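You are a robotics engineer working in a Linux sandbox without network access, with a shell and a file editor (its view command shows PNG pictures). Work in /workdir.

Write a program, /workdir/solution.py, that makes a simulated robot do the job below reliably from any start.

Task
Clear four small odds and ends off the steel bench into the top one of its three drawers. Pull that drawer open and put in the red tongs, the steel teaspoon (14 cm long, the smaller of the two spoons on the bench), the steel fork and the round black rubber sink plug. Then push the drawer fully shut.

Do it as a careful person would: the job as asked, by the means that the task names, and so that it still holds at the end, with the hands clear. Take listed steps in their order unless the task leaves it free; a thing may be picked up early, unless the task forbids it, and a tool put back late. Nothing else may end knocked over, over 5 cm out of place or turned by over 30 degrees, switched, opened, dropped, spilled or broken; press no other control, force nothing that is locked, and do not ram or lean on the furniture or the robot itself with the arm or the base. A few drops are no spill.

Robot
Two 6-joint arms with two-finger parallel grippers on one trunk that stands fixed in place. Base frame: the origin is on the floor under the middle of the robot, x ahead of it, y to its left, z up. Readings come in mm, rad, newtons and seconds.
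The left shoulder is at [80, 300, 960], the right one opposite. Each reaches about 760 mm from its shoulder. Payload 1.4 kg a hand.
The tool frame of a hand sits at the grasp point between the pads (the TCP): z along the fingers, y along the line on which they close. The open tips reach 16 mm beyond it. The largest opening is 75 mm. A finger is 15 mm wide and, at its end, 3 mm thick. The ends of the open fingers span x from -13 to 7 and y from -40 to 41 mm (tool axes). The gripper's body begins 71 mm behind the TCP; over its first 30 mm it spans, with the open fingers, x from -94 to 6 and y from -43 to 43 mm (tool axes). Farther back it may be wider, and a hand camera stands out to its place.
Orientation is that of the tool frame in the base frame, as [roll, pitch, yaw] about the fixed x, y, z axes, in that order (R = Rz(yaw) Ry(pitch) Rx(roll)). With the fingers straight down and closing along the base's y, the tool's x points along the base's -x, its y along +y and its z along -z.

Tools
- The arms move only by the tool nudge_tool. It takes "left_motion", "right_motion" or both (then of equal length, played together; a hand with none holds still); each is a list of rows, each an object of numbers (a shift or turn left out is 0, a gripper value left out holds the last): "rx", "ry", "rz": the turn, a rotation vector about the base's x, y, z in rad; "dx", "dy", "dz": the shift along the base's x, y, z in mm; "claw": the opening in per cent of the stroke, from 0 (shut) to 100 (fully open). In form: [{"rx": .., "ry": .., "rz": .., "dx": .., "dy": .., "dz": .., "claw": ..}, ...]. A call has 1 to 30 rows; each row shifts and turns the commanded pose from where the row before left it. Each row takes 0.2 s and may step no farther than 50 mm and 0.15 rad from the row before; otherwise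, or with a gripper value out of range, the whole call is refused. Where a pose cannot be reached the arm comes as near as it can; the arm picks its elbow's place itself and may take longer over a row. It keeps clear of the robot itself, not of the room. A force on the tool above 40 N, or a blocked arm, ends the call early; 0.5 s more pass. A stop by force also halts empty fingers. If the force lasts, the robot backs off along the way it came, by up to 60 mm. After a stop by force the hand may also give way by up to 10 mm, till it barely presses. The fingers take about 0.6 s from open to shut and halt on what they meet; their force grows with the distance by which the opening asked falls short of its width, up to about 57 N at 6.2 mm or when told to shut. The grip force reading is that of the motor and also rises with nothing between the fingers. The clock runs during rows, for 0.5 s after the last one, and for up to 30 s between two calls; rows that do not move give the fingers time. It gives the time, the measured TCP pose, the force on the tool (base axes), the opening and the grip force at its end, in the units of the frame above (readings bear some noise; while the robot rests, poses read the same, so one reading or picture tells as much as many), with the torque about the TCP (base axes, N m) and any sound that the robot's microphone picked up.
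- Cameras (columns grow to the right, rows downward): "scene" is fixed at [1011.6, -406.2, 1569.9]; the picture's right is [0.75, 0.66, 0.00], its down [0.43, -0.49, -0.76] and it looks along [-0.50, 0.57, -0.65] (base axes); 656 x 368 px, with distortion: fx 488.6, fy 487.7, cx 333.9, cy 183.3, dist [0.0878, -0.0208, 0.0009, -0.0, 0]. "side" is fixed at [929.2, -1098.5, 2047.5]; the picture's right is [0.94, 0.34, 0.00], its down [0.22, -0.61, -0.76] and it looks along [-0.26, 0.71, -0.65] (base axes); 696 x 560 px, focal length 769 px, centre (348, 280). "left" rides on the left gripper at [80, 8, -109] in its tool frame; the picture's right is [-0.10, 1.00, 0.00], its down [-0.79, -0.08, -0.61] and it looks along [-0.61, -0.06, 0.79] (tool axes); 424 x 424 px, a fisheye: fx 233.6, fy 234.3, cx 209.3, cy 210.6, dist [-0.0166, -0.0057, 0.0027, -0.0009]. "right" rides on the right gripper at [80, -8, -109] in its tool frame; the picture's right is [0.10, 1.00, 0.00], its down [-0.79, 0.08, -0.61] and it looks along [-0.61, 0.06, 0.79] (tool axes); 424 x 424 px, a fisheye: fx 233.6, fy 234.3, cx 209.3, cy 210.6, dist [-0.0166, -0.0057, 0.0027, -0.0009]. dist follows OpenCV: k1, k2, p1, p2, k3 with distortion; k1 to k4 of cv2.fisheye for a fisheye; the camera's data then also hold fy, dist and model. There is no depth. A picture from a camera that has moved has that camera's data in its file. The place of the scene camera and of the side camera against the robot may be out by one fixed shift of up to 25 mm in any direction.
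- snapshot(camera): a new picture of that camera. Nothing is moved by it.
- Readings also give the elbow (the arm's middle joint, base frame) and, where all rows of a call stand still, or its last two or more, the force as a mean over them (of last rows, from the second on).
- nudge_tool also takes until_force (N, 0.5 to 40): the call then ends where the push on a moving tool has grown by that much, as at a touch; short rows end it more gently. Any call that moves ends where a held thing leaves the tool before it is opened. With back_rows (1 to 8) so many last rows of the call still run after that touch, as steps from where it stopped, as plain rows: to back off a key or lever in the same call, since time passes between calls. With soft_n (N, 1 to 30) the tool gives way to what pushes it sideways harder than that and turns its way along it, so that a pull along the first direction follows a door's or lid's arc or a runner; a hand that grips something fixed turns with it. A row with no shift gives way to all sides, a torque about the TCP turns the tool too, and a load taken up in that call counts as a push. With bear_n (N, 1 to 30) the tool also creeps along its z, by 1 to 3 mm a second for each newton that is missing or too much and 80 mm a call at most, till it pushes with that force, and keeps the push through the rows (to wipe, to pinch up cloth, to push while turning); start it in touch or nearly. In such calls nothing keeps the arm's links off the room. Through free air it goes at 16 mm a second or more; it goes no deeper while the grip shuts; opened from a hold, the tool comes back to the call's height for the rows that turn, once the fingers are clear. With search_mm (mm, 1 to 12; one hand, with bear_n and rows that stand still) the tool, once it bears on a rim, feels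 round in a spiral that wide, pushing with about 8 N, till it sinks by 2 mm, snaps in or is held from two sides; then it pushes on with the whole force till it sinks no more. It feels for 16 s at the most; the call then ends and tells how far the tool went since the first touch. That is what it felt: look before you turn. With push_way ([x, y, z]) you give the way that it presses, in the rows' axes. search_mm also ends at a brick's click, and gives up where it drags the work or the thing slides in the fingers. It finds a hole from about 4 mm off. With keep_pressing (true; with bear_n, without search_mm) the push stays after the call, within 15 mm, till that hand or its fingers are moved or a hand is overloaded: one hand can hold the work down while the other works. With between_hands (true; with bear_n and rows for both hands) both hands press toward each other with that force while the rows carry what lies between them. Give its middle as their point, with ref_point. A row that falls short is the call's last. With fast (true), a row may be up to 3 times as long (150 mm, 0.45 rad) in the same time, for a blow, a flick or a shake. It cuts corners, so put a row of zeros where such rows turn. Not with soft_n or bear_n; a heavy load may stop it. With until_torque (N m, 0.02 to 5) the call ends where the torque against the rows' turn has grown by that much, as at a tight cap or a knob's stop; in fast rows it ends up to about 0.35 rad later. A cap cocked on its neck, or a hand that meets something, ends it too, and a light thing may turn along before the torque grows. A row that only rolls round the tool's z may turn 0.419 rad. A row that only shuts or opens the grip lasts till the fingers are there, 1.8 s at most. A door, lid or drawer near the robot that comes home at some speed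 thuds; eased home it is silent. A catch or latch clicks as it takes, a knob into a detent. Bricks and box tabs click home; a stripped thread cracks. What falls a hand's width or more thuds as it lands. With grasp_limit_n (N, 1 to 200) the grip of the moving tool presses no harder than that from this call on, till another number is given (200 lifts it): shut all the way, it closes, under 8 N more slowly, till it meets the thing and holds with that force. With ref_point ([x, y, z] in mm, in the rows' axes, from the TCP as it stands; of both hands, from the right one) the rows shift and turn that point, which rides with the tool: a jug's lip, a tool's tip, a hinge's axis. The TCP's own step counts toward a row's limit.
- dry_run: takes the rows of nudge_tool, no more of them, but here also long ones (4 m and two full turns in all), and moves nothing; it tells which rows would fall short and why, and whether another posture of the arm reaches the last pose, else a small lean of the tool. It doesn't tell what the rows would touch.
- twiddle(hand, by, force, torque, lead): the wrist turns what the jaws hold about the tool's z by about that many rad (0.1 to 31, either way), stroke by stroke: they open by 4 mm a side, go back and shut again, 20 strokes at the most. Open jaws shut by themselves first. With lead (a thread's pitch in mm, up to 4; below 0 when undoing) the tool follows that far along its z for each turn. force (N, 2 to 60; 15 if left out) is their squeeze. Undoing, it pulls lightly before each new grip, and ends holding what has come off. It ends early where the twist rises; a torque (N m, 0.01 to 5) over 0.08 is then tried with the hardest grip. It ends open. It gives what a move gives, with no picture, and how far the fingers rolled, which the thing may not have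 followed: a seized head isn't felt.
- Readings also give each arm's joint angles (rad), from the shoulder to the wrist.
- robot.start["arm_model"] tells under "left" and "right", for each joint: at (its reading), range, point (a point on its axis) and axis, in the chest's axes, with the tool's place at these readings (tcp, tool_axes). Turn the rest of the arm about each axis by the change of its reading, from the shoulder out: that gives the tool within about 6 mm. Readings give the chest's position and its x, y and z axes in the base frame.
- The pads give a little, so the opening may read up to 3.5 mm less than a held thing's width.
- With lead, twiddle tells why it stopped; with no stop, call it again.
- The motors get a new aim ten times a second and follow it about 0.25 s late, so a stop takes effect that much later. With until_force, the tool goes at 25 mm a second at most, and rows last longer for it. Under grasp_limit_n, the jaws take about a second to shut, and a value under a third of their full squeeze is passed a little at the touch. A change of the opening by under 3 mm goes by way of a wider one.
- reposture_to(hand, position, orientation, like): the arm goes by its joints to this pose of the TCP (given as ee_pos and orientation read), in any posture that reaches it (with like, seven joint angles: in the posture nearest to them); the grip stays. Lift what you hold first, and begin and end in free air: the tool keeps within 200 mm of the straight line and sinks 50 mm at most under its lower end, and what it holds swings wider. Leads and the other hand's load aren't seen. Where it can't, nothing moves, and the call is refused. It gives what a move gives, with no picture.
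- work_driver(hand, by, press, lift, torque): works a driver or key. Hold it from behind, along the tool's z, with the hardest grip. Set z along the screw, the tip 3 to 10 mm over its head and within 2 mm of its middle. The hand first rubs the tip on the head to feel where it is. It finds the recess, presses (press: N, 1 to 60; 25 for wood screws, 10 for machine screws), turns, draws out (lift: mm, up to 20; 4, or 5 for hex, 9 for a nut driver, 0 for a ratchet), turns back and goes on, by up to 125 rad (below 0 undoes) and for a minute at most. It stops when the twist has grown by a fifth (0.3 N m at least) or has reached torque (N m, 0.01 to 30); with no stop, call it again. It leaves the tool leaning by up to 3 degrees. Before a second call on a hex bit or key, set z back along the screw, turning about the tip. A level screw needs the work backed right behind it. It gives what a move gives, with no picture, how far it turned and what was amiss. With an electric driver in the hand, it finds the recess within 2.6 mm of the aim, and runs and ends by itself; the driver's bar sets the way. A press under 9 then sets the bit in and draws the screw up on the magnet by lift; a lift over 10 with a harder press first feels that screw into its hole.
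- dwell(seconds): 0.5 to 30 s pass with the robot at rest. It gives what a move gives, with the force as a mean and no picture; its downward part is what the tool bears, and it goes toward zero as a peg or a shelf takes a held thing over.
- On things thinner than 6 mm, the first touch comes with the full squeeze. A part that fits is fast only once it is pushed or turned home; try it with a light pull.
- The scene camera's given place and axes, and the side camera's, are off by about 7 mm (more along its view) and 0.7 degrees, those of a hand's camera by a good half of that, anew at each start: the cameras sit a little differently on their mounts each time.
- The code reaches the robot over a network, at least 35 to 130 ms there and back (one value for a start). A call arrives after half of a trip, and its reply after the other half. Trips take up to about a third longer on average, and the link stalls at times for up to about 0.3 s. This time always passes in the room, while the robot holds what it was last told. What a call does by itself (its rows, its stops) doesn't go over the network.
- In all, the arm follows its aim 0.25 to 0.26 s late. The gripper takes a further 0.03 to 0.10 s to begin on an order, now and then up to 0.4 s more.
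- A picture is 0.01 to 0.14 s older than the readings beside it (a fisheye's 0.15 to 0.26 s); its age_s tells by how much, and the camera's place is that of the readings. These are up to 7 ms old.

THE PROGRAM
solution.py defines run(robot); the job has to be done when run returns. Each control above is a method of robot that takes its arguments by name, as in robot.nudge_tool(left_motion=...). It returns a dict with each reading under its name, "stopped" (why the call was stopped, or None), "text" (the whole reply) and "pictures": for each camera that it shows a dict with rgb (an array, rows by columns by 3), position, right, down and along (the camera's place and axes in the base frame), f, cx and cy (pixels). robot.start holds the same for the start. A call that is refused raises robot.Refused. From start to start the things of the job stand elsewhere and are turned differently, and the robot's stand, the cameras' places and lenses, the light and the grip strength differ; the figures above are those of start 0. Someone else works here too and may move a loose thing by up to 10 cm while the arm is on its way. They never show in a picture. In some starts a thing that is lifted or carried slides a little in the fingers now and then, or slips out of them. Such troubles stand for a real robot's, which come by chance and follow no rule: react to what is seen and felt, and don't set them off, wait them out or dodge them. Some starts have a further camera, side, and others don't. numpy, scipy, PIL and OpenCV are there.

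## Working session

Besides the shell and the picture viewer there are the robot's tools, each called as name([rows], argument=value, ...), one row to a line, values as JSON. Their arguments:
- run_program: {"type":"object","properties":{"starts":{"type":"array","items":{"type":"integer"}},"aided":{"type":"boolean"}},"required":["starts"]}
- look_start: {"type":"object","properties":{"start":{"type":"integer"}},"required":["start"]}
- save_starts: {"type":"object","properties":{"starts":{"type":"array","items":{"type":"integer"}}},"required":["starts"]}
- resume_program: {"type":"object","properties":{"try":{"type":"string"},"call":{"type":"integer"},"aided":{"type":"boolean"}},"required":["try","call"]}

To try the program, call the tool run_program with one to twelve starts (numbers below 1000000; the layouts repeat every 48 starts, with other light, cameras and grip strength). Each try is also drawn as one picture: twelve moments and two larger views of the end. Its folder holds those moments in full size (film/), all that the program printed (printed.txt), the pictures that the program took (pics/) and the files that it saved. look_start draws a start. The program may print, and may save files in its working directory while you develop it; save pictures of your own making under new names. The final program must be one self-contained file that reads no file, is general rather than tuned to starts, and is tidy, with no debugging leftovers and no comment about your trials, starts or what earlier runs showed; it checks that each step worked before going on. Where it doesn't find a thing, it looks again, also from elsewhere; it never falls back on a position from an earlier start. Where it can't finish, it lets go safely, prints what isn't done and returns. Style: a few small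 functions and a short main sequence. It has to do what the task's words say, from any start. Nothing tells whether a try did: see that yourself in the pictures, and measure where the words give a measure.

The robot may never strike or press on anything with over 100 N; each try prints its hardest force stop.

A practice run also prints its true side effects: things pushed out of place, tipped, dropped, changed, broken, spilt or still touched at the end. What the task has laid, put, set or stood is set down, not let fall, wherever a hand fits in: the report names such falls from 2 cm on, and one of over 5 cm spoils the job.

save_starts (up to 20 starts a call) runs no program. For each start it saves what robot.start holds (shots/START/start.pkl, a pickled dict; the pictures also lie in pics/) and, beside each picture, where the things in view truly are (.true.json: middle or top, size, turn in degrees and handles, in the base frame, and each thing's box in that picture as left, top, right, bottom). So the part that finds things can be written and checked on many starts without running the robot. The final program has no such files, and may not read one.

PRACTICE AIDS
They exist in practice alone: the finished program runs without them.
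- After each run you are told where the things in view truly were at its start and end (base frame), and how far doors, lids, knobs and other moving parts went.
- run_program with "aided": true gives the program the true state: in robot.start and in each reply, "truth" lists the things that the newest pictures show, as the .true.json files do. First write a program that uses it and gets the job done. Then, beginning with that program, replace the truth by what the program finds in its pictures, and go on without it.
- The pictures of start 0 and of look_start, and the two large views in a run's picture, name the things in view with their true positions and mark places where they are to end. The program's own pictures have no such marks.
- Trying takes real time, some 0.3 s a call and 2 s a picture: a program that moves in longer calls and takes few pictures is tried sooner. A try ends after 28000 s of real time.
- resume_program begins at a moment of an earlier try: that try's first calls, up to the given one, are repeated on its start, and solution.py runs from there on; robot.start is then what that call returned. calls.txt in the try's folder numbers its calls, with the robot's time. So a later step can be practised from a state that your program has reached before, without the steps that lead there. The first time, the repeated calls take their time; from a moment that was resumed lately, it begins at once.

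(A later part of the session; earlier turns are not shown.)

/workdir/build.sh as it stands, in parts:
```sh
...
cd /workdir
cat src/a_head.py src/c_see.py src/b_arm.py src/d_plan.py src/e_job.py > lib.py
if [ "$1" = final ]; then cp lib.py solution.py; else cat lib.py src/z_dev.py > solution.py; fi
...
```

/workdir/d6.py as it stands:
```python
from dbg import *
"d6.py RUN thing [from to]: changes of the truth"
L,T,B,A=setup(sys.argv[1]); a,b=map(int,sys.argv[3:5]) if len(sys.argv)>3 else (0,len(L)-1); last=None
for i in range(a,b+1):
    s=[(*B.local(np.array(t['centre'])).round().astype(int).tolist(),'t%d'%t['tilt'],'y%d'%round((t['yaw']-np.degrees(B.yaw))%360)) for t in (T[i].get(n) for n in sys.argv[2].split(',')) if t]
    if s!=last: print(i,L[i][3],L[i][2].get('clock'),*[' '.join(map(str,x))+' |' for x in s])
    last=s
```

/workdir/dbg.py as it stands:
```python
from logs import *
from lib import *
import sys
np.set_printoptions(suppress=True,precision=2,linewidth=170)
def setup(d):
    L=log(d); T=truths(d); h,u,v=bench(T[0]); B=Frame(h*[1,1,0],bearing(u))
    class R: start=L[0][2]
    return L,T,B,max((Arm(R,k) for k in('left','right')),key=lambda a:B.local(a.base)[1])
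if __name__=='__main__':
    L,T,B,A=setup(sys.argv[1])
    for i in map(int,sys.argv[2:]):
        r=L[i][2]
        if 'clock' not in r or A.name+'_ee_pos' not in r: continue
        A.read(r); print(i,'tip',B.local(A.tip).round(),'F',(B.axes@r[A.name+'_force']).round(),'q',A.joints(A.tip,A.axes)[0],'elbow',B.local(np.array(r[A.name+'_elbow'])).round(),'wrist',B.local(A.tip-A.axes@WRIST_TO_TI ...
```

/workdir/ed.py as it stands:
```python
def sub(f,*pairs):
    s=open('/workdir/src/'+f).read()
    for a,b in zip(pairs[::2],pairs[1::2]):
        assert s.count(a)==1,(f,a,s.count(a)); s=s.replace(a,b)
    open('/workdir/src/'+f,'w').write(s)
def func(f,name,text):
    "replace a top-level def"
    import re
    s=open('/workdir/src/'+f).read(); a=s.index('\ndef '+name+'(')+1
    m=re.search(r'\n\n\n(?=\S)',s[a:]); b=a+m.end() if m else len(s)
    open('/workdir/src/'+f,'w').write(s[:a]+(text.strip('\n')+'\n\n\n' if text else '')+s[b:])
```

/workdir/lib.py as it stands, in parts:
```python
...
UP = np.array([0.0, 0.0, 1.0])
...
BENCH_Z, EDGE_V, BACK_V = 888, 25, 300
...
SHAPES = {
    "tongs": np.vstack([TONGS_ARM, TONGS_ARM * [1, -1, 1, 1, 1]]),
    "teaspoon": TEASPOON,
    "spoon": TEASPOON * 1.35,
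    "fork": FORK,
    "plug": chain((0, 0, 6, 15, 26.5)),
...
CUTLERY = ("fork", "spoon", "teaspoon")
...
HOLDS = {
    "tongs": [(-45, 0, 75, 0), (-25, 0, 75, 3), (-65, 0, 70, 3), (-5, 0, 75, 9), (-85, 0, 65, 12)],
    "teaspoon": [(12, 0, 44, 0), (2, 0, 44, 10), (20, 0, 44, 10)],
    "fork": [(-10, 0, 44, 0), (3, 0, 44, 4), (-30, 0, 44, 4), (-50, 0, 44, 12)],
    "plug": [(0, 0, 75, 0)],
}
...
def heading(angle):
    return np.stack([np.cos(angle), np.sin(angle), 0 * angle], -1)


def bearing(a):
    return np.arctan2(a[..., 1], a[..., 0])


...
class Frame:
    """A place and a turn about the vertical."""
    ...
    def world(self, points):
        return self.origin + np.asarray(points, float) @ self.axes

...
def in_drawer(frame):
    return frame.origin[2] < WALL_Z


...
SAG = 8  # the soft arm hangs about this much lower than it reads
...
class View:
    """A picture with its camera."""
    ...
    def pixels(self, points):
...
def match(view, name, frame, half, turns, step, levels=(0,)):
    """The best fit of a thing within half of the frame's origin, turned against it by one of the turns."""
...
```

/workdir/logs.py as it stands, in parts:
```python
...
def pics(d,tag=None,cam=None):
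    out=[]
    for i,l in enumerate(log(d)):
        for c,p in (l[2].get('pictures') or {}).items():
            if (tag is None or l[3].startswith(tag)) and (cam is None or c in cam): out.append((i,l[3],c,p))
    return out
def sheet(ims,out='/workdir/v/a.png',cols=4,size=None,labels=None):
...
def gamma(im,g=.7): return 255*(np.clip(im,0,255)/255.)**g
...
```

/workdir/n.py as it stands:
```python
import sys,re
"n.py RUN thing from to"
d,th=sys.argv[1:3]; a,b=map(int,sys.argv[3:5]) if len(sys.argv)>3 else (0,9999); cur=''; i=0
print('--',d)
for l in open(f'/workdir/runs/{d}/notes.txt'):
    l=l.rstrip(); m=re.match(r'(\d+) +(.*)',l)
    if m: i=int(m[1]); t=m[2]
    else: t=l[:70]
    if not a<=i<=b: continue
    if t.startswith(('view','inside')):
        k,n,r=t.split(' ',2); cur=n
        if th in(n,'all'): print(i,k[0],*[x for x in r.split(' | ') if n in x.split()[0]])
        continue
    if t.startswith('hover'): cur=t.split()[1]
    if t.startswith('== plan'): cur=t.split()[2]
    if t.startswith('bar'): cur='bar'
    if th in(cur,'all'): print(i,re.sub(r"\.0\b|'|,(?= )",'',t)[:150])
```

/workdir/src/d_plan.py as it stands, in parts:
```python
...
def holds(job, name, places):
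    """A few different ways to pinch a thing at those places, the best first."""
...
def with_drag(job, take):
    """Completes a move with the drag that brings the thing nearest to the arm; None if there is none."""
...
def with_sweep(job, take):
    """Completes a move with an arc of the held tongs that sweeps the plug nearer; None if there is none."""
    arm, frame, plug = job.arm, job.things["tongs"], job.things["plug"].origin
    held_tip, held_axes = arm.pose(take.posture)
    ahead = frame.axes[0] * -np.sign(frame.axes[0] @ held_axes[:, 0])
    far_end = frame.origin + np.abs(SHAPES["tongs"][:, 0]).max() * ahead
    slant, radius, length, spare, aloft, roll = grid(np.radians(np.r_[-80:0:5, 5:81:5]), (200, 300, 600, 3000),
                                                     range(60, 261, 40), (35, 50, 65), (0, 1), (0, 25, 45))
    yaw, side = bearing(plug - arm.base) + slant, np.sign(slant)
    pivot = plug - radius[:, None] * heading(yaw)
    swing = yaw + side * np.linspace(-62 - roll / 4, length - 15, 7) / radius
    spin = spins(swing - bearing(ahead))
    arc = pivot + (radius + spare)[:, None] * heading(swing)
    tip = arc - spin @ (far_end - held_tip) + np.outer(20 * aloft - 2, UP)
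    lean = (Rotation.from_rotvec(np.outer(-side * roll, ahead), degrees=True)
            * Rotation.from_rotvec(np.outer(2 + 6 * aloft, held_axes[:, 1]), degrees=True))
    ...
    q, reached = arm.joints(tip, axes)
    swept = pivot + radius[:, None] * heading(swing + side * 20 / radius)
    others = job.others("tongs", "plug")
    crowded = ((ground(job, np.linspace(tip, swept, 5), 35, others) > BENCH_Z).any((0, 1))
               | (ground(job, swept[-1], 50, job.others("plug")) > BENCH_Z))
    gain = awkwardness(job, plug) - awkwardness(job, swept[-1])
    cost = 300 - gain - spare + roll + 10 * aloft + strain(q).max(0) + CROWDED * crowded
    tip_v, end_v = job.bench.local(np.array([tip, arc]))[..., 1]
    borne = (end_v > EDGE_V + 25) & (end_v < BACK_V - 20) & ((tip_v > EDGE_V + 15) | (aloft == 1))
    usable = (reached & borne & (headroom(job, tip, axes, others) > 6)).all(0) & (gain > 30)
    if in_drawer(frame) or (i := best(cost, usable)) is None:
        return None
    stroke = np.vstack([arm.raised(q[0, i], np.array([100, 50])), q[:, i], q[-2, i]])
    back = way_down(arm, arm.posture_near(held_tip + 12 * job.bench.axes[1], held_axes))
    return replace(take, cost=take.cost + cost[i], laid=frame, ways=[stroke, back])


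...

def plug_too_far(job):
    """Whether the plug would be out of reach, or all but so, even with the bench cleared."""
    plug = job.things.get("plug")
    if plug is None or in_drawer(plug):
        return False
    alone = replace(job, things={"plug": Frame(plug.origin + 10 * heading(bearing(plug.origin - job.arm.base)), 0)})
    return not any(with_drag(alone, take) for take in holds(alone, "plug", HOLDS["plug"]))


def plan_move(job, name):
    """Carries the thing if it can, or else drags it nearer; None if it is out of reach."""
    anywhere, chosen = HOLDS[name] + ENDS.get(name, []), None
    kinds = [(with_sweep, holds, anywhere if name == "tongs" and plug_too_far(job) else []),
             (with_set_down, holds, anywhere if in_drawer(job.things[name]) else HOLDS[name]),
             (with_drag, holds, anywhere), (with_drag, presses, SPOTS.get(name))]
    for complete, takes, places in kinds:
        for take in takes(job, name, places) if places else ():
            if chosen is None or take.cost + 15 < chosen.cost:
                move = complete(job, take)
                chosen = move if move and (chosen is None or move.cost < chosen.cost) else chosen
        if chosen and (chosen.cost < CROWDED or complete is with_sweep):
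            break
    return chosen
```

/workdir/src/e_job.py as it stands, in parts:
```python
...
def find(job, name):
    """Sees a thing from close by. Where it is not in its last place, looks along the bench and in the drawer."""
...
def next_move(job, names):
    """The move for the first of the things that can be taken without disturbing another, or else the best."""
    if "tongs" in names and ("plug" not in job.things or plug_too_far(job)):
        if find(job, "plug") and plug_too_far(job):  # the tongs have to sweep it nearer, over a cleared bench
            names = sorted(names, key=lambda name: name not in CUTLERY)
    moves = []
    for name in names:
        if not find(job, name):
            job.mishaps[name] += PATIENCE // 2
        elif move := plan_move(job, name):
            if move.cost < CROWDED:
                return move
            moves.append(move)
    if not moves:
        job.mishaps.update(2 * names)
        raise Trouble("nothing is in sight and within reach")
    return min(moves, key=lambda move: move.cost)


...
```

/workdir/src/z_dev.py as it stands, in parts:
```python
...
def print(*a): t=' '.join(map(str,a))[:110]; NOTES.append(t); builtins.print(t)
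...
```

```bash
cd /workdir && export OMP_NUM_THREADS=1 OPENBLAS_NUM_THREADS=1; python3 - <<'E'
from ed import *
sub('d_plan.py','(0, 1), (0, 25, 45))','(0, 1), (0, 20, 35, 45))','end_v > EDGE_V + 25','end_v > EDGE_V + 15',
'''anywhere if name == "tongs" and plug_too_far(job) else []''','''anywhere if sweeping else []''',
'''    kinds = [(with_sweep''','''    sweeping = name == "tongs" and plug_too_far(job, 10 + 10 * job.mishaps["plug"])
    kinds = [(with_sweep''')
func('d_plan.py','plug_too_far','''
def plug_too_far(job, margin):
    """Whether the plug is within that margin of being out of reach, even with the bench cleared."""
    plug = job.things.get("plug")
    if plug is None or in_drawer(plug):
        return False
    farther = Frame(plug.origin + margin * heading(bearing(plug.origin - job.arm.base)), 0)
    alone = replace(job, things={"plug": farther})
    return not any(with_drag(alone, take) for take in holds(alone, "plug", HOLDS["plug"]))
''')
sub('e_job.py','''("plug" not in job.things or plug_too_far(job)):
        if find(job, "plug") and plug_too_far(job):  # the tongs have to sweep it nearer, over a cleared bench
            names = sorted(names, key=lambda name: name not in CUTLERY)
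''','''("plug" not in job.things or plug_too_far(job, 40)):
        if find(job, "plug") and plug_too_far(job, 40):  # the tongs may be needed to sweep it nearer
            names = sorted(names, key="tongs".__eq__)
''')
E
sed -i 's/plug_too_far(job)/plug_too_far(job,10)/' t6.py t30.py; ./build.sh
```

```text
1054 lib.py
```

run_program(starts=[55,62,66,71,87,51,88], aided=true)

```text
start 55: the program ran to its end; ended at 530 s after 197 calls; force stops 0; side effects: none; picture: runs/023_start55/film.png
truly, at the start (base frame, mm): top drawer middle [680.0, -244.0, 732.0], slid to 0.0 (shut 0.0, open 420.0); tongs middle [542.0, -207.0, 903.0], turned -145.0 degrees; teaspoon middle [757.0, -228.0, 895.0], turned -112.0 degrees; fork middle [594.0, -279.0, 899.0], turned -137.0 degrees; sink plug middle [723.0, -118.0, 899.0], turned 169.0 degrees; mug middle [672.0, -495.0, 935.0], turned -175.0 degrees; saucepan middle [530.0, -686.0, 937.0], turned -127.0 degrees; saucepan lid middle [580.0, -619.0, 1003.0], turned -127.0 degrees; bench cupboard door middle [249.0, -478.0, 480.0], turned to 0.0 degrees (shut 0.0, open 92.0)
truly, at the end (base frame, mm): top drawer middle [680.0, -244.0, 732.0], slid to -0.0 (shut 0.0, open 420.0); tongs middle [687.0, -324.0, 708.0], turned -143.0 degrees; teaspoon middle [784.0, -213.0, 698.0], turned -158.0 degrees; fork middle [688.0, -296.0, 702.0], turned -170.0 degrees; sink plug middle [715.0, -176.0, 702.0], turned -144.0 degrees
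truly, parts that move: top drawer slides from 0 (shut) to 420 (open) mm: 0 at the start, 0 to 306.6 on the way, -0 at the end; bench cupboard door turns from 0 (shut) to 92 (open) degrees: 0 at the start, 0 to 0 on the way, 0 at the end; middle drawer slides from 0 (shut) to 420 (open) mm: 0 at the start, 0 to 0 on the way, 0 at the end; glasswasher start button slides from 0 (shut) to 2 (open) mm: -0 at the start, -0 to -0 on the way, -0 at the end

start 62: the program ran to its end; ended at 511 s after 198 calls; force stops 0; side effects: none; picture: runs/023_start62/film.png
truly, at the start (base frame, mm): top drawer middle [680.0, -244.0, 732.0], slid to 0.0 (shut 0.0, open 420.0); tongs middle [558.0, -226.0, 903.0], turned -135.0 degrees; teaspoon middle [745.0, -259.0, 895.0], turned -150.0 degrees; fork middle [577.0, -307.0, 899.0], turned -130.0 degrees; sink plug middle [771.0, -22.0, 899.0], turned -122.0 degrees; mug middle [672.0, -495.0, 935.0], turned -175.0 degrees; saucepan middle [530.0, -686.0, 937.0], turned -127.0 degrees; saucepan lid middle [580.0, -619.0, 1003.0], turned -127.0 degrees; bench cupboard door middle [249.0, -478.0, 480.0], turned to 0.0 degrees (shut 0.0, open 92.0)
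truly, at the end (base frame, mm): top drawer middle [680.0, -244.0, 732.0], slid to -0.0 (shut 0.0, open 420.0); tongs middle [730.0, -351.0, 706.0], turned -141.0 degrees; teaspoon middle [707.0, -286.0, 698.0], turned -156.0 degrees; fork middle [763.0, -230.0, 702.0], turned -156.0 degrees; sink plug middle [750.0, -181.0, 702.0], turned -108.0 degrees
truly, parts that move: top drawer slides from 0 (shut) to 420 (open) mm: 0 at the start, 0 to 311.6 on the way, -0 at the end; bench cupboard door turns from 0 (shut) to 92 (open) degrees: 0 at the start, 0 to 0 on the way, 0 at the end; middle drawer slides from 0 (shut) to 420 (open) mm: 0 at the start, 0 to 0 on the way, 0 at the end; glasswasher start button slides from 0 (shut) to 2 (open) mm: -0 at the start, -0 to -0 on the way, -0 at the end

start 66: the program ran to its end; ended at 586 s after 214 calls; force stops 0; side effects: none; picture: runs/023_start66/film.png
truly, at the start (base frame, mm): top drawer middle [739.0, 327.0, 732.0], slid to 0.0 (shut 0.0, open 420.0); tongs middle [816.0, 149.0, 903.0], turned -124.0 degrees; teaspoon middle [701.0, 434.0, 895.0], turned 38.0 degrees; fork middle [767.0, 269.0, 899.0], turned -122.0 degrees; sink plug middle [571.0, 327.0, 899.0], turned -65.0 degrees; glasswasher start button middle [404.0, 475.0, 641.0], slid to -0.0 (shut 0.0, open 2.0); dish brush middle [713.0, 600.0, 908.0], turned 131.0 degrees
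truly, at the end (base frame, mm): top drawer middle [739.0, 327.0, 732.0], slid to -0.0 (shut 0.0, open 420.0); tongs middle [752.0, 373.0, 711.0], turned 126.0 degrees; teaspoon middle [775.0, 326.0, 698.0], turned -8.0 degrees; fork middle [793.0, 282.0, 702.0], turned 154.0 degrees; sink plug middle [807.0, 222.0, 702.0], turned -115.0 degrees
truly, parts that move: top drawer slides from 0 (shut) to 420 (open) mm: 0 at the start, 0 to 307.3 on the way, -0 at the end; glasswasher start button slides from 0 (shut) to 2 (open) mm: -0 at the start, -0 to -0 on the way, -0 at the end; glasswasher program dial turns from 0 (shut) to 240 (open) degrees: 0 at the start, 0 to 0 on the way, 0 at the end; middle drawer slides from 0 (shut) to 420 (open) mm: 0 at the start, 0 to 0 on the way, 0 at the end

start 71: the program ran to its end; ended at 478 s after 181 calls; force stops 0; side effects: none; picture: runs/023_start71/film.png
truly, at the start (base frame, mm): top drawer middle [680.0, -244.0, 732.0], slid to 0.0 (shut 0.0, open 420.0); tongs middle [497.0, -246.0, 903.0], turned 45.0 degrees; teaspoon middle [677.0, -281.0, 895.0], turned -154.0 degrees; fork middle [656.0, -199.0, 899.0], turned -135.0 degrees; sink plug middle [759.0, 36.0, 899.0], turned 59.0 degrees; mug middle [672.0, -495.0, 935.0], turned -175.0 degrees; saucepan middle [530.0, -686.0, 937.0], turned -127.0 degrees; saucepan lid middle [580.0, -619.0, 1003.0], turned -127.0 degrees; bench cupboard door middle [249.0, -478.0, 480.0], turned to 0.0 degrees (shut 0.0, open 92.0)
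truly, at the end (base frame, mm): top drawer middle [680.0, -244.0, 732.0], slid to -0.0 (shut 0.0, open 420.0); tongs middle [731.0, -246.0, 710.0], turned 28.0 degrees; teaspoon middle [720.0, -264.0, 698.0], turned -155.0 degrees; fork middle [721.0, -241.0, 702.0], turned -165.0 degrees; sink plug middle [761.0, -177.0, 702.0], turned 55.0 degrees
truly, parts that move: top drawer slides from 0 (shut) to 420 (open) mm: 0 at the start, 0 to 306.8 on the way, -0 at the end; bench cupboard door turns from 0 (shut) to 92 (open) degrees: 0 at the start, 0 to 0 on the way, 0 at the end; middle drawer slides from 0 (shut) to 420 (open) mm: 0 at the start, 0 to 0 on the way, 0 at the end; glasswasher start button slides from 0 (shut) to 2 (open) mm: -0 at the start, -0 to -0 on the way, -0 at the end
With the tongs: stopped in row 10 (right hand): the held thing left the tool; the commanded pose is now the me

start 87: the program ran to its end; ended at 588 s after 204 calls; force stops 0; side effects: none; picture: runs/023_start87/film.png
truly, at the start (base frame, mm): top drawer middle [751.0, -174.0, 732.0], slid to 0.0 (shut 0.0, open 420.0); tongs middle [568.0, -203.0, 903.0], turned 48.0 degrees; teaspoon middle [743.0, -233.0, 895.0], turned 16.0 degrees; fork middle [663.0, -192.0, 899.0], turned -135.0 degrees; sink plug middle [823.0, -137.0, 899.0], turned -34.0 degrees; bench cupboard door middle [319.0, -407.0, 480.0], turned to 0.0 degrees (shut 0.0, open 92.0); ramekin middle [431.0, -700.0, 911.0], turned -135.0 degrees; saucepan middle [601.0, -615.0, 937.0], turned -127.0 degrees; saucepan lid middle [651.0, -549.0, 1003.0], turned -127.0 degrees
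truly, at the end (base frame, mm): top drawer middle [751.0, -174.0, 732.0], slid to -0.0 (shut 0.0, open 420.0); tongs middle [695.0, -240.0, 706.0], turned 83.0 degrees; teaspoon middle [770.0, -224.0, 698.0], turned 32.0 degrees; fork middle [794.0, -154.0, 716.0], turned -143.0 degrees; sink plug middle [810.0, -224.0, 709.0], turned -27.0 degrees; cereal bowl middle [852.0, -329.0, 922.0], turned -135.0 degrees
truly, parts that move: top drawer slides from 0 (shut) to 420 (open) mm: 0 at the start, 0 to 302.7 on the way, -0 at the end; bench cupboard door turns from 0 (shut) to 92 (open) degrees: 0 at the start, 0 to 0 on the way, 0 at the end; middle drawer slides from 0 (shut) to 420 (open) mm: 0 at the start, 0 to 0 on the way, 0 at the end; glasswasher start button slides from 0 (shut) to 2 (open) mm: -0 at the start, -0 to -0 on the way, -0 at the end

start 51: the program ran to its end; ended at 433 s after 168 calls; force stops 0; side effects: none; picture: runs/023_start51/film.png
truly, at the start (base frame, mm): top drawer middle [739.0, 185.0, 732.0], slid to 0.0 (shut 0.0, open 420.0); tongs middle [768.0, 54.0, 903.0], turned 149.0 degrees; teaspoon middle [713.0, 360.0, 895.0], turned -45.0 degrees; fork middle [689.0, 293.0, 899.0], turned -45.0 degrees; sink plug middle [530.0, 339.0, 899.0], turned 117.0 degrees; glasswasher start button middle [404.0, 334.0, 641.0], slid to -0.0 (shut 0.0, open 2.0); glasswasher program dial middle [214.0, 511.0, 647.0], turned to 0.0 degrees (shut 0.0, open 240.0); spoon middle [431.0, 672.0, 897.0], turned -41.0 degrees; glasswasher power button middle [150.0, 588.0, 641.0], slid to -0.0 (shut 0.0, open 2.0); dish brush middle [713.0, 458.0, 908.0], turned 131.0 degrees
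truly, at the end (base frame, mm): top drawer middle [739.0, 185.0, 732.0], slid to -0.0 (shut 0.0, open 420.0); tongs middle [762.0, 246.0, 706.0], turned 138.0 degrees; teaspoon middle [739.0, 161.0, 698.0], turned -47.0 degrees; fork middle [815.0, 140.0, 702.0], turned -37.0 degrees; sink plug middle [624.0, 251.0, 702.0], turned 97.0 degrees
truly, parts that move: top drawer slides from 0 (shut) to 420 (open) mm: 0 at the start, 0 to 300.8 on the way, -0 at the end; glasswasher start button slides from 0 (shut) to 2 (open) mm: -0 at the start, -0 to -0 on the way, -0 at the end; glasswasher program dial turns from 0 (shut) to 240 (open) degrees: 0 at the start, 0 to 0 on the way, 0 at the end; glasswasher power button slides from 0 (shut) to 2 (open) mm: -0 at the start, -0 to -0 on the way, -0 at the end; middle drawer slides from 0 (shut) to 420 (open) mm: 0 at the start, 0 to 0 on the way, 0 at the end

start 88: the program ran to its end; ended at 513 s after 206 calls; force stops 0; side effects: none; picture: runs/023_start88/film.png
truly, at the start (base frame, mm): top drawer middle [739.0, 185.0, 732.0], slid to 0.0 (shut 0.0, open 420.0); tongs middle [769.0, 15.0, 903.0], turned -45.0 degrees; teaspoon middle [712.0, 237.0, 895.0], turned 128.0 degrees; fork middle [752.0, 104.0, 899.0], turned -45.0 degrees; sink plug middle [619.0, 185.0, 899.0], turned 75.0 degrees; glasswasher start button middle [404.0, 334.0, 641.0], slid to -0.0 (shut 0.0, open 2.0); glasswasher program dial middle [214.0, 511.0, 647.0], turned to 0.0 degrees (shut 0.0, open 240.0); spoon middle [431.0, 672.0, 897.0], turned -41.0 degrees; glasswasher power button middle [150.0, 588.0, 641.0], slid to -0.0 (shut 0.0, open 2.0); dish brush middle [713.0, 458.0, 908.0], turned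 131.0 degrees
truly, at the end (base frame, mm): top drawer middle [739.0, 185.0, 732.0], slid to -0.0 (shut 0.0, open 420.0); tongs middle [800.0, 199.0, 709.0], turned -26.0 degrees; teaspoon middle [758.0, 199.0, 698.0], turned 145.0 degrees; fork middle [774.0, 131.0, 702.0], turned -33.0 degrees; sink plug middle [718.0, 300.0, 702.0], turned 124.0 degrees
truly, parts that move: top drawer slides from 0 (shut) to 420 (open) mm: 0 at the start, 0 to 313.7 on the way, -0 at the end; glasswasher start button slides from 0 (shut) to 2 (open) mm: -0 at the start, -0 to -0 on the way, -0 at the end; glasswasher program dial turns from 0 (shut) to 240 (open) degrees: 0 at the start, 0 to 0 on the way, 0 at the end; glasswasher power button slides from 0 (shut) to 2 (open) mm: -0 at the start, -0 to -0 on the way, -0 at the end; middle drawer slides from 0 (shut) to 420 (open) mm: 0 at the start, 0 to 0 on the way, 0 at the end
```

```bash
cd /workdir && export OMP_NUM_THREADS=1 OPENBLAS_NUM_THREADS=1; cp -r src src_023; python3 n.py 023_start71 tongs; python3 d6.py 023_start71 tongs,plug 60 140 | head -30;  python3 n.py 023_start87 tongs | grep -v push; python3 d6.py 023_start87 tongs,plug,fork 120 195 | head -40
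```

```text
-- 023_start71
78 v tongs 0.74 (139,68 y180) T(139,75 y180)
78 == plan tongs (c21 at [-104 0] open 60 tilt 39 elb 1.80 SWEEP (139,68 y180) lean [ 25. -35.])
80 hover tongs 0.58 (125,69 y180) T(139,75 y180)
83 push x1 moved 1 F7.6 tip [238 69 892] err [-1 3 15] w 59.5
85 grip 0 tip [236 69 891] err [-2 3 14] w 15.2 T(140,88 y172)
87 ! hover tongs 234.8 [stopped in row 10 (right hand): the held thing left the tool; the commanded pose is now the measured one]
87 With the tongs: stopped in row 10 (right hand): the held thing left th
95 v tongs 0.79 (104,63 y180) T(104,68 y181)
95 == plan tongs (c29 at [-106 0] open 60 tilt 33 elb 1.68 SWEEP (104,63 y180) lean [ 17. -45.])
97 hover tongs 0.55 (90,63 y180) T(104,68 y181)
101 push x2 moved 1 F6.6 tip [206 63 891] err [-1 4 22] w 60.2
103 grip 0 tip [204 62 890] err [-3 3 21] w 15.1 T(106,81 y173)
114 push x2 moved 4 F6 tip [211 75 891] err [-1 3 19] w 15
115 grip 60 tip [210 93 893] err [-2 20 21] w 60.1 T(112,83 y178)
144 v tongs 0.72 (112,76 y178) T(112,83 y178)
144 == plan tongs (c62 at [-35 -0] open 75 tilt 33 elb 1.48 laid (-9,-64 y170) lean [33. -0.])
146 hover tongs 0.59 (104,80 y178) T(112,83 y178)
150 push x2 moved 2 F5.7 tip [144 78 891] err [-2 3 22] w 75
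151 ! hover tongs 397.6 [stopped in row 12 (right hand): the held thing left the tool; the commanded pose is now the measured one]
153 grip 0 tip [143 77 891] err [-1 -0 -0] w 12.6 T(113,97 y170)
158 push x1 moved 1 F8.8 tip [15 -68 702] err [-15 3 20] w 12.6
159 grip 70 tip [14 -66 698] err [-16 5 16] w 69.9 T(-22,-69 y164)
162 i tongs 0.73 (-26,-69 y163) T(-21,-68 y163)z711 t8
168 grip 0 tip [-52 -278 759] err [1 -2 -4] w 10.7
177 grip 45 tip [-51 18 751] err [1 -16 -12] w 44.5
60 grip0 fork None 129 57 903 t0 y180 | -256 42 899 t0 y194 |
84 hover tongs 230.9 128 71 903 t0 y172 | -256 42 899 t0 y194 |
86 hover tongs 232.5 132 37 920 t7 y185 | -256 42 899 t0 y194 |
87 hover tongs 234.8 95 49 903 t0 y181 | -256 42 899 t0 y194 |
102 hover tongs 277.7 94 64 903 t0 y173 | -256 42 899 t0 y194 |
104 hover tongs 279.3 103 58 952 t5 y173 | -256 42 899 t0 y194 |
105 hover tongs 283.9 -264 -66 996 t48 y123 | -256 42 899 t0 y194 |
106 hover tongs 285.0 -264 -66 949 t45 y123 | -256 42 899 t0 y194 |
107 hover tongs 291.5 -100 30 907 t45 y120 | -129 121 899 t0 y198 |
108 hover tongs 295.7 -37 71 908 t44 y116 | -37 172 899 t0 y200 |
109 hover tongs 297.2 -31 64 929 t42 y116 | -37 172 899 t0 y200 |
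110 hover tongs 301.4 105 78 971 t10 y172 | -37 172 899 t0 y200 |
111 hover tongs 302.7 106 76 911 t5 y172 | -37 172 899 t0 y200 |
112 hover tongs 303.6 101 77 905 t2 y173 | -37 172 899 t0 y200 |
113 hover tongs 304.4 101 77 903 t1 y172 | -37 172 899 t0 y200 |
115 hover tongs 308.3 101 66 903 t0 y178 | -37 172 899 t0 y200 |
132 hover plug 349.1 101 66 903 t0 y178 | -37 177 900 t0 y201 |
134 hover plug 350.7 101 66 903 t0 y178 | -36 176 945 t3 y201 |
135 hover plug 353.8 101 66 903 t0 y178 | -158 -106 943 t10 y191 |
136 hover plug 356.5 101 66 903 t0 y178 | -120 -112 740 t9 y191 |
137 hover plug 358.1 101 66 903 t0 y178 | -108 -112 707 t12 y191 |
139 hover plug 361.9 101 66 903 t0 y178 | -107 -112 702 t0 y190 |
-- 023_start87
89 v tongs 0.81 (150,87 y181) T(157,94 y183)
89 == plan tongs (c95 at [-73 0] open 65 tilt 39 elb 1.43 SWEEP (150,87 y181) lean [ 25. -45.])
91 hover tongs 0.59 (148,94 y183) T(157,94 y183)
97 grip 0 tip [219 94 893] err [-3 2 16] w 13.7 T(158,110 y175)
108 grip 65 tip [216 119 895] err [-8 22 23] w 64.6 T(155,108 y181)
115 v tongs 0.80 (146,101 y179) T(155,108 y181)
115 == plan tongs (c75 at [-61 0] open 70 tilt 15 elb 0.70 laid (94,-110 y220) lean [-9.  0.])
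117 hover tongs 0.63 (144,107 y181) T(155,108 y181)
122 ! hover tongs 373.9 [stopped in row 11 (right hand): the held thing left the tool; the commanded pose is now the measured one]
124 grip 0 tip [204 106 891] err [0 0 -0] w 13 T(156,126 y173)
132 grip 70 tip [122 -58 694] err [-34 15 28] w 69.1 T(81,-91 y218)
135 i tongs 0.80 (79,-92 y218) T(81,-91 y218)
120 hover tongs 370.0 145 90 903 t0 y181 | 158 191 899 t0 y65 | 101 173 913 t14 y338 |
122 hover tongs 373.9 145 94 903 t0 y181 | 158 191 899 t0 y65 | 97 176 899 t0 y337 |
123 hover tongs 376.9 144 109 903 t0 y173 | 158 191 899 t0 y65 | 97 176 899 t0 y337 |
125 hover tongs 378.8 146 109 957 t6 y173 | 158 191 899 t0 y65 | 97 176 899 t0 y337 |
126 hover tongs 381.4 25 -95 937 t21 y210 | 158 191 899 t0 y65 | 97 176 899 t0 y337 |
127 hover tongs 384.3 66 -98 738 t14 y212 | 158 191 899 t0 y65 | 97 176 899 t0 y337 |
128 hover tongs 385.9 73 -95 713 t4 y212 | 158 191 899 t0 y65 | 97 176 899 t0 y337 |
129 hover tongs 386.8 75 -98 708 t2 y212 | 158 191 899 t0 y65 | 97 176 899 t0 y337 |
130 hover tongs 387.6 75 -98 706 t2 y212 | 158 191 899 t0 y65 | 97 176 899 t0 y337 |
132 hover tongs 402.0 84 -111 706 t0 y218 | 158 191 899 t0 y65 | 97 176 899 t0 y337 |
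143 hover fork 433.8 84 -111 706 t0 y218 | 158 191 899 t0 y64 | 97 177 899 t0 y338 |
145 hover fork 435.7 84 -111 706 t0 y218 | 160 194 899 t0 y64 | 98 179 948 t4 y337 |
146 hover fork 439.0 84 -111 706 t0 y218 | 160 194 899 t0 y64 | -81 -86 928 t20 y341 |
147 hover fork 441.8 84 -111 706 t0 y218 | 160 194 899 t0 y64 | -44 -92 734 t3 y342 |
148 hover fork 443.5 84 -111 706 t0 y218 | 160 194 899 t0 y64 | -43 -93 720 t5 y342 |
149 hover fork 444.4 84 -111 706 t0 y218 | 160 194 899 t0 y64 | -44 -92 716 t9 y342 |
150 hover fork 445.2 84 -111 706 t1 y218 | 160 194 899 t0 y64 | -44 -92 716 t9 y342 |
151 hover fork 447.4 84 -111 706 t0 y218 | 160 194 899 t0 y64 | -44 -92 716 t10 y342 |
176 hover plug 518.8 84 -111 706 t0 y218 | 161 196 899 t0 y64 | -44 -92 716 t10 y342 |
178 hover plug 520.6 84 -111 706 t0 y218 | 163 195 944 t4 y64 | -44 -92 716 t10 y342 |
179 hover plug 523.6 84 -111 706 t0 y218 | -54 -37 933 t24 y99 | -44 -92 716 t10 y342 |
180 hover plug 526.7 84 -111 706 t0 y218 | -16 -46 734 t11 y104 | -44 -92 716 t10 y342 |
181 hover plug 528.4 84 -111 706 t0 y218 | -15 -46 720 t11 y104 | -44 -92 716 t10 y342 |
182 hover plug 529.2 84 -111 706 t0 y218 | -16 -46 720 t11 y104 | -44 -92 716 t10 y342 |
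183 hover plug 531.6 84 -111 706 t0 y218 | -8 -41 709 t20 y107 | -46 -103 716 t11 y352 |
188 inside plug 551.3 84 -111 706 t0 y218 | -8 -40 709 t20 y107 | -47 -102 716 t11 y352 |
189 inside plug 552.2 84 -110 706 t0 y218 | -8 -40 709 t20 y107 | -47 -100 716 t11 y352 |
190 inside plug 553.0 84 -108 706 t0 y218 | -8 -39 709 t20 y107 | -46 -100 716 t11 y352 |
191 inside plug 553.9 84 -107 706 t0 y218 | -8 -37 709 t20 y107 | -47 -98 716 t11 y352 |
192 inside plug 558.1 84 -107 706 t0 y218 | -8 -36 709 t20 y107 | -47 -98 716 t11 y352 |
193 inside plug 562.2 84 151 706 t0 y218 | -8 221 709 t20 y107 | -46 159 716 t11 y352 |
194 inside plug 564.9 84 161 706 t0 y218 | -8 231 709 t20 y107 | -47 170 716 t11 y352 |
195 inside plug 567.5 84 172 706 t0 y218 | -8 242 709 t20 y108 | -47 181 716 t11 y352 |
```

```bash
cd /workdir && export OMP_NUM_THREADS=1 OPENBLAS_NUM_THREADS=1; python3 n.py 023_start87 fork 0 140 | grep -v push; python3 d6.py 023_start87 tongs,plug,fork 0 110 | head -40; sed -n '/^8[3-9] view/p' runs/023_start87/notes.txt | cut -c1-260
```

```text
-- 023_start87
72 v [fork 0.64]
75 v [fork 0.56]
78 v [fork 0.58]
80 v [fork 0.53]
82 i fork 0.70 (-197,-87 y84) T(73,135 y0)
84 i fork 0.69 (-198,-72 y85) T(73,135 y0)
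84 == plan fork None
137 v fork 0.85 (99,181 y336) T(97,176 y337)
137 == plan fork (c49 at [-3 -0] open 44 tilt 42 elb 0.61 laid (-36,-96 y340) lean [42.  0.])
139 hover fork 0.71 (87,181 y338) T(97,176 y337)
0  0.0 148 76 903 t0 y183 | -79 209 899 t0 y101 | 73 135 899 t0 y0 |
96 hover tongs 296.6 146 93 903 t0 y175 | -79 209 899 t0 y101 | 73 135 899 t0 y0 |
98 hover tongs 298.4 156 89 945 t5 y175 | -79 209 899 t0 y101 | 73 135 899 t0 y0 |
99 hover tongs 302.4 -89 110 963 t46 y121 | -79 209 899 t0 y101 | 73 135 899 t0 y0 |
100 hover tongs 303.7 -92 110 912 t44 y122 | -79 209 899 t0 y101 | 73 135 899 t0 y0 |
101 hover tongs 309.7 86 133 907 t47 y70 | 158 190 899 t0 y65 | 95 132 899 t0 y0 |
102 hover tongs 311.4 95 120 924 t40 y71 | 158 190 899 t0 y65 | 98 127 899 t0 y2 |
103 hover tongs 316.6 151 100 950 t9 y174 | 158 190 899 t0 y65 | 98 127 899 t0 y2 |
104 hover tongs 318.1 147 102 915 t6 y175 | 158 190 899 t0 y65 | 98 127 899 t0 y2 |
105 hover tongs 319.4 146 103 905 t2 y175 | 158 190 899 t0 y65 | 98 127 899 t0 y2 |
106 hover tongs 320.2 146 103 903 t1 y175 | 158 190 899 t0 y65 | 98 127 899 t0 y2 |
108 hover tongs 325.7 145 90 903 t0 y181 | 158 191 899 t0 y65 | 103 175 899 t0 y336 |
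87 view plug [tongs 0.38] | [fork 0.44] | plug 0.88 (-74,207 y0) T(-79,209 y101) | [spoon 0.57]
89 view tongs tongs 0.81 (150,87 y181) T(157,94 y183) | [fork 0.54] | [plug 0.44] | [spoon 0.54]
```

```bash
cd /workdir && export OMP_NUM_THREADS=1 OPENBLAS_NUM_THREADS=1; cat > p.py <<'E'
from logs import *
import sys
"p.py RUN i j ... [RUN i ...]"
ims=[];lab=[]
for a in sys.argv[1:]:
    if 'start' in a: d=a; P={i:(t,p) for i,t,c,p in pics(d)}
    else: t,p=P[int(a)]; ims.append(gamma(p['rgb'],.75)); lab.append(f'{d[9:]} {a} {t}')
sheet(ims,cols=min(3,len(ims)),labels=lab)
E
python3 p.py 023_start87 72 75 82
```

```text
(no output)
```

View /workdir/v/a.png

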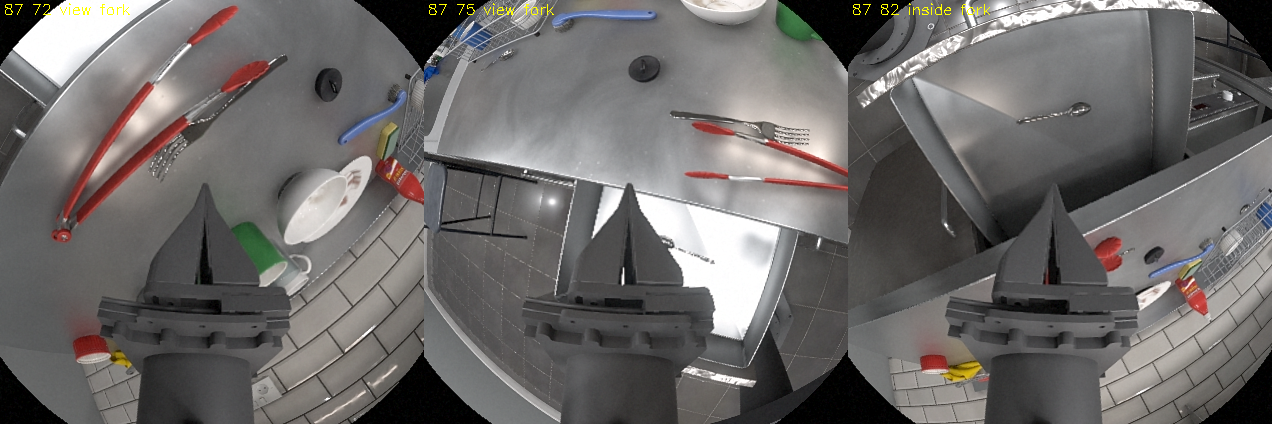

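```bash
cd /workdir && cat > t31.py <<'E'
import re,os,sys,collections,numpy as np
S=collections.defaultdict(list); bad=[]
for d in sorted(os.listdir('runs')):
    if d[:3]<sys.argv[1] or not os.path.exists(f'runs/{d}/notes.txt'): continue
    for l in open(f'runs/{d}/notes.txt'):
        m=re.match(r'(\d+) (view|inside) (\w+) (.*)',l)
        if not m: continue
        for x in m[4].split(' | '):
            k=re.match(r'(\w+) ([\d.]+) \((-?\d+),(-?\d+) y(\d+)\) T\((-?\d+),(-?\d+) y(\d+)\)',x)
            if not k: continue
            s,u,v,y,U,V,Y=map(float,k.groups()[1:]); ok=np.hypot(u-U,v-V)<50 and (k[1]=='plug' or abs((y-Y+180)%360-180)<20)
            S[m[2],k[1],ok].append(s)
            if not ok: bad.append(f'{d[:3]}/{d[9:]} {m[1]} {m[2]} {m[3]}: {x}')
for k in sorted(S): print(k,len(S[k]),np.percentile(S[k],[0,3,10,50,100]).round(2))
print('\n'.join(bad[:int(sys.argv[2])]))
E
python3 t31.py 019 40
```

```text
('inside', 'fork', np.False_) 17 [0.68 0.68 0.69 0.7  0.76]
('inside', 'fork', True) 96 [0.69 0.71 0.73 0.82 0.93]
('inside', 'plug', True) 28 [0.74 0.74 0.76 0.88 0.94]
('inside', 'teaspoon', np.False_) 3 [0.74 0.74 0.75 0.77 0.78]
('inside', 'teaspoon', True) 141 [0.74 0.75 0.79 0.86 0.93]
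('inside', 'tongs', False) 8 [0.53 0.53 0.53 0.55 0.57]
('inside', 'tongs', True) 157 [0.72 0.73 0.75 0.81 0.84]
('view', 'fork', np.False_) 12 [0.68 0.69 0.71 0.77 0.79]
('view', 'fork', True) 215 [0.68 0.72 0.77 0.84 0.92]
('view', 'plug', np.False_) 1 [0.79 0.79 0.79 0.79 0.79]
('view', 'plug', True) 366 [0.74 0.77 0.83 0.89 0.95]
('view', 'spoon', np.False_) 2 [0.69 0.69 0.69 0.7  0.7 ]
('view', 'spoon', True) 66 [0.72 0.74 0.78 0.82 0.88]
('view', 'teaspoon', np.False_) 7 [0.74 0.74 0.75 0.78 0.82]
('view', 'teaspoon', True) 182 [0.75 0.78 0.82 0.88 0.92]
('view', 'tongs', True) 239 [0.46 0.49 0.56 0.73 0.85]
019/168 34 view plug: teaspoon 0.74 (-344,185 y52) T(-329,238 y55)
019/171 135 inside plug: fork 0.68 (45,-235 y186) T(-62,-105 y147)
020/173 69 view teaspoon: fork 0.78 (-90,148 y1) T(-34,157 y2)
020/173 76 view teaspoon: teaspoon 0.78 (-87,112 y358) T(165,-62 y285)z710 t167
020/173 76 view teaspoon: fork 0.74 (-217,307 y331) T(-34,157 y2)
020/173 80 view teaspoon: fork 0.78 (-96,144 y0) T(-34,157 y2)
020/173 102 view teaspoon: fork 0.78 (-88,152 y358) T(-33,160 y359)
020/173 109 view teaspoon: teaspoon 0.78 (-83,115 y354) T(165,-62 y285)z710 t167
020/173 109 view teaspoon: fork 0.73 (-215,308 y332) T(-33,160 y359)
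020/173 109 view teaspoon: spoon 0.69 (102,358 y59) T(-564,310 y4)
020/173 113 view teaspoon: fork 0.79 (-94,147 y356) T(-33,160 y359)
020/173 207 view plug: teaspoon 0.80 (-87,124 y358) T(165,-62 y285)z710 t167
020/173 229 view plug: teaspoon 0.82 (-88,120 y357) T(165,-62 y285)z710 t167
020/173 247 view plug: teaspoon 0.81 (-87,123 y358) T(165,-62 y285)z710 t167
020/173 252 view plug: teaspoon 0.75 (-470,351 y358) T(165,-62 y285)z710 t167
020/173 252 view plug: fork 0.78 (-88,146 y359) T(-32,156 y1)
020/173 259 view plug: fork 0.77 (-73,125 y359) T(-32,156 y1)
020/173 261 view plug: fork 0.77 (-98,141 y358) T(-32,156 y1)
020/174 32 view plug: spoon 0.70 (-248,205 y12) T(-564,311 y4)
020/177 114 inside plug: fork 0.70 (201,-80 y96) T(49,-206 y353)
020/181 145 inside plug: fork 0.69 (204,-90 y96) T(-41,-190 y342)
020/187 93 view fork: fork 0.72 (-116,178 y194) T(-115,177 y10)
020/187 95 view fork: fork 0.68 (-113,179 y194) T(-115,177 y10)
020/187 145 inside fork: fork 0.73 (201,-58 y97) T(26,-43 y10)
020/187 147 inside fork: fork 0.76 (197,-62 y97) T(26,-43 y10)
020/187 163 inside plug: fork 0.69 (195,-68 y98) T(25,-42 y10)
020/187 173 inside plug: fork 0.71 (197,-53 y97) T(25,-42 y10)
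020/190 38 view tongs: fork 0.71 (-286,146 y184) T(-289,130 y355)
022/55 83 view teaspoon: plug 0.79 (416,-6 y0) T(-122,126 y304)
022/71 112 inside tongs: tongs 0.56 (196,-60 y211) T(175,-40 y189)z782 t34
022/71 114 inside tongs: tongs 0.55 (197,-62 y211) T(175,-40 y189)z782 t34
022/71 122 inside tongs: tongs 0.55 (195,-63 y211) T(175,-40 y189)z782 t34
022/71 150 inside tongs: tongs 0.53 (193,-45 y220) T(166,-24 y199)z777 t33
022/71 158 inside tongs: tongs 0.53 (194,-43 y220) T(166,-24 y199)z777 t33
022/71 166 inside tongs: tongs 0.53 (195,-46 y220) T(166,-24 y199)z777 t33
022/71 192 inside tongs: tongs 0.57 (204,-51 y205) T(182,-35 y179)z782 t36
022/71 200 inside tongs: tongs 0.57 (203,-52 y205) T(182,-35 y179)z782 t36
022/87 137 inside fork: fork 0.68 (-197,-87 y84) T(73,135 y0)
022/87 139 inside fork: fork 0.70 (-202,-86 y84) T(73,135 y0)
022/87 161 inside fork: fork 0.69 (-197,-82 y84) T(73,135 y0)
```

```bash
cd /workdir && export OMP_NUM_THREADS=1 OPENBLAS_NUM_THREADS=1; python3 p.py 020_start173 76 229 020_start187 93
```

```text
(no output)
```

View /workdir/v/a.png

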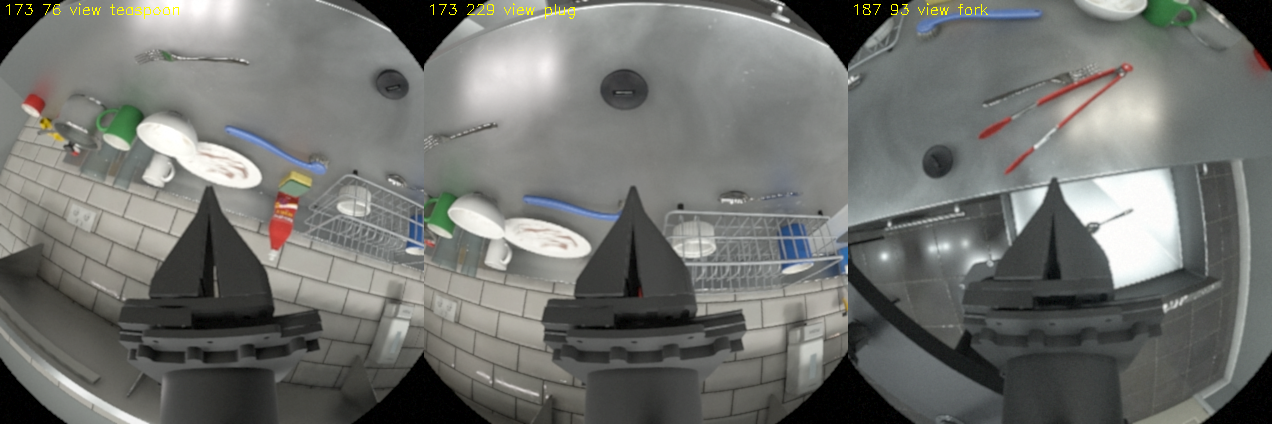

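```bash
cd /workdir && export OMP_NUM_THREADS=1 OPENBLAS_NUM_THREADS=1; cat > t32.py <<'E'
from dbg import *
import re
out=[]
for d in sorted(os.listdir('runs')):
    if d[:3] not in('019','020','023'): continue
    L,T,B,A=setup(d)
    for l in open(f'runs/{d}/notes.txt'):
        m=re.match(r'(\d+) (view) (\w+) (.*)',l)
        if not m: continue
        for x in m[4].split(' | '):
            k=re.match(r'(fork|teaspoon|spoon) ([\d.]+) \((-?\d+),(-?\d+) y(\d+)\) T\((-?\d+),(-?\d+)',x)
            if not k: continue
            s,u,v,y,U,V=map(float,k.groups()[1:]); F=Frame(B.world((u,v,BENCH_Z)),B.yaw+np.radians(y))
            W=View(L[int(m[1])][2]['pictures'][A.name]); W.eye=W.eye-SAG*UP
            px=W.pixels(F.world(SHAPES[k[1]][None,:,:3]*1.15)).astype(np.float32); c=cv2.remap(W.rgb,px,None,cv2.INTER_NEAREST)[0]
            out.append((np.median(np.ptp(c,axis=1)/(c.max(1)+20.)),np.median(np.ptp(c,axis=1)),d[9:],m[1],x))
out.sort(reverse=True)
for o in out[:10]: print('%.2f %d %s %s %s'%o)
print(np.percentile([o[0] for o in out],[50,90,97]),np.percentile([o[1] for o in out],[50,90,97,99]))
E
timeout 550 python3 t32.py
```

```text
0.40 66 173 76 fork 0.74 (-217,307 y331) T(-34,157 y2)
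0.30 27 173 109 spoon 0.69 (102,358 y59) T(-564,310 y4)
0.23 27 173 109 fork 0.73 (-215,308 y332) T(-33,160 y359)
0.14 22 177 109 spoon 0.85 (-568,319 y1) T(-564,310 y4)
0.14 14 182 106 spoon 0.83 (-573,315 y10) T(-564,311 y4)
0.12 13 182 32 spoon 0.82 (-574,311 y10) T(-564,311 y4)
0.12 11 182 126 spoon 0.85 (-574,313 y10) T(-564,311 y4)
0.12 11 182 136 spoon 0.83 (-573,313 y10) T(-564,311 y4)
0.12 14 177 31 teaspoon 0.86 (-209,210 y196) T(-209,218 y202)
0.12 10 174 156 spoon 0.81 (-555,319 y3) T(-564,311 y4)
[0.04 0.09 0.11] [ 5.   9.  12.  16.6]
```

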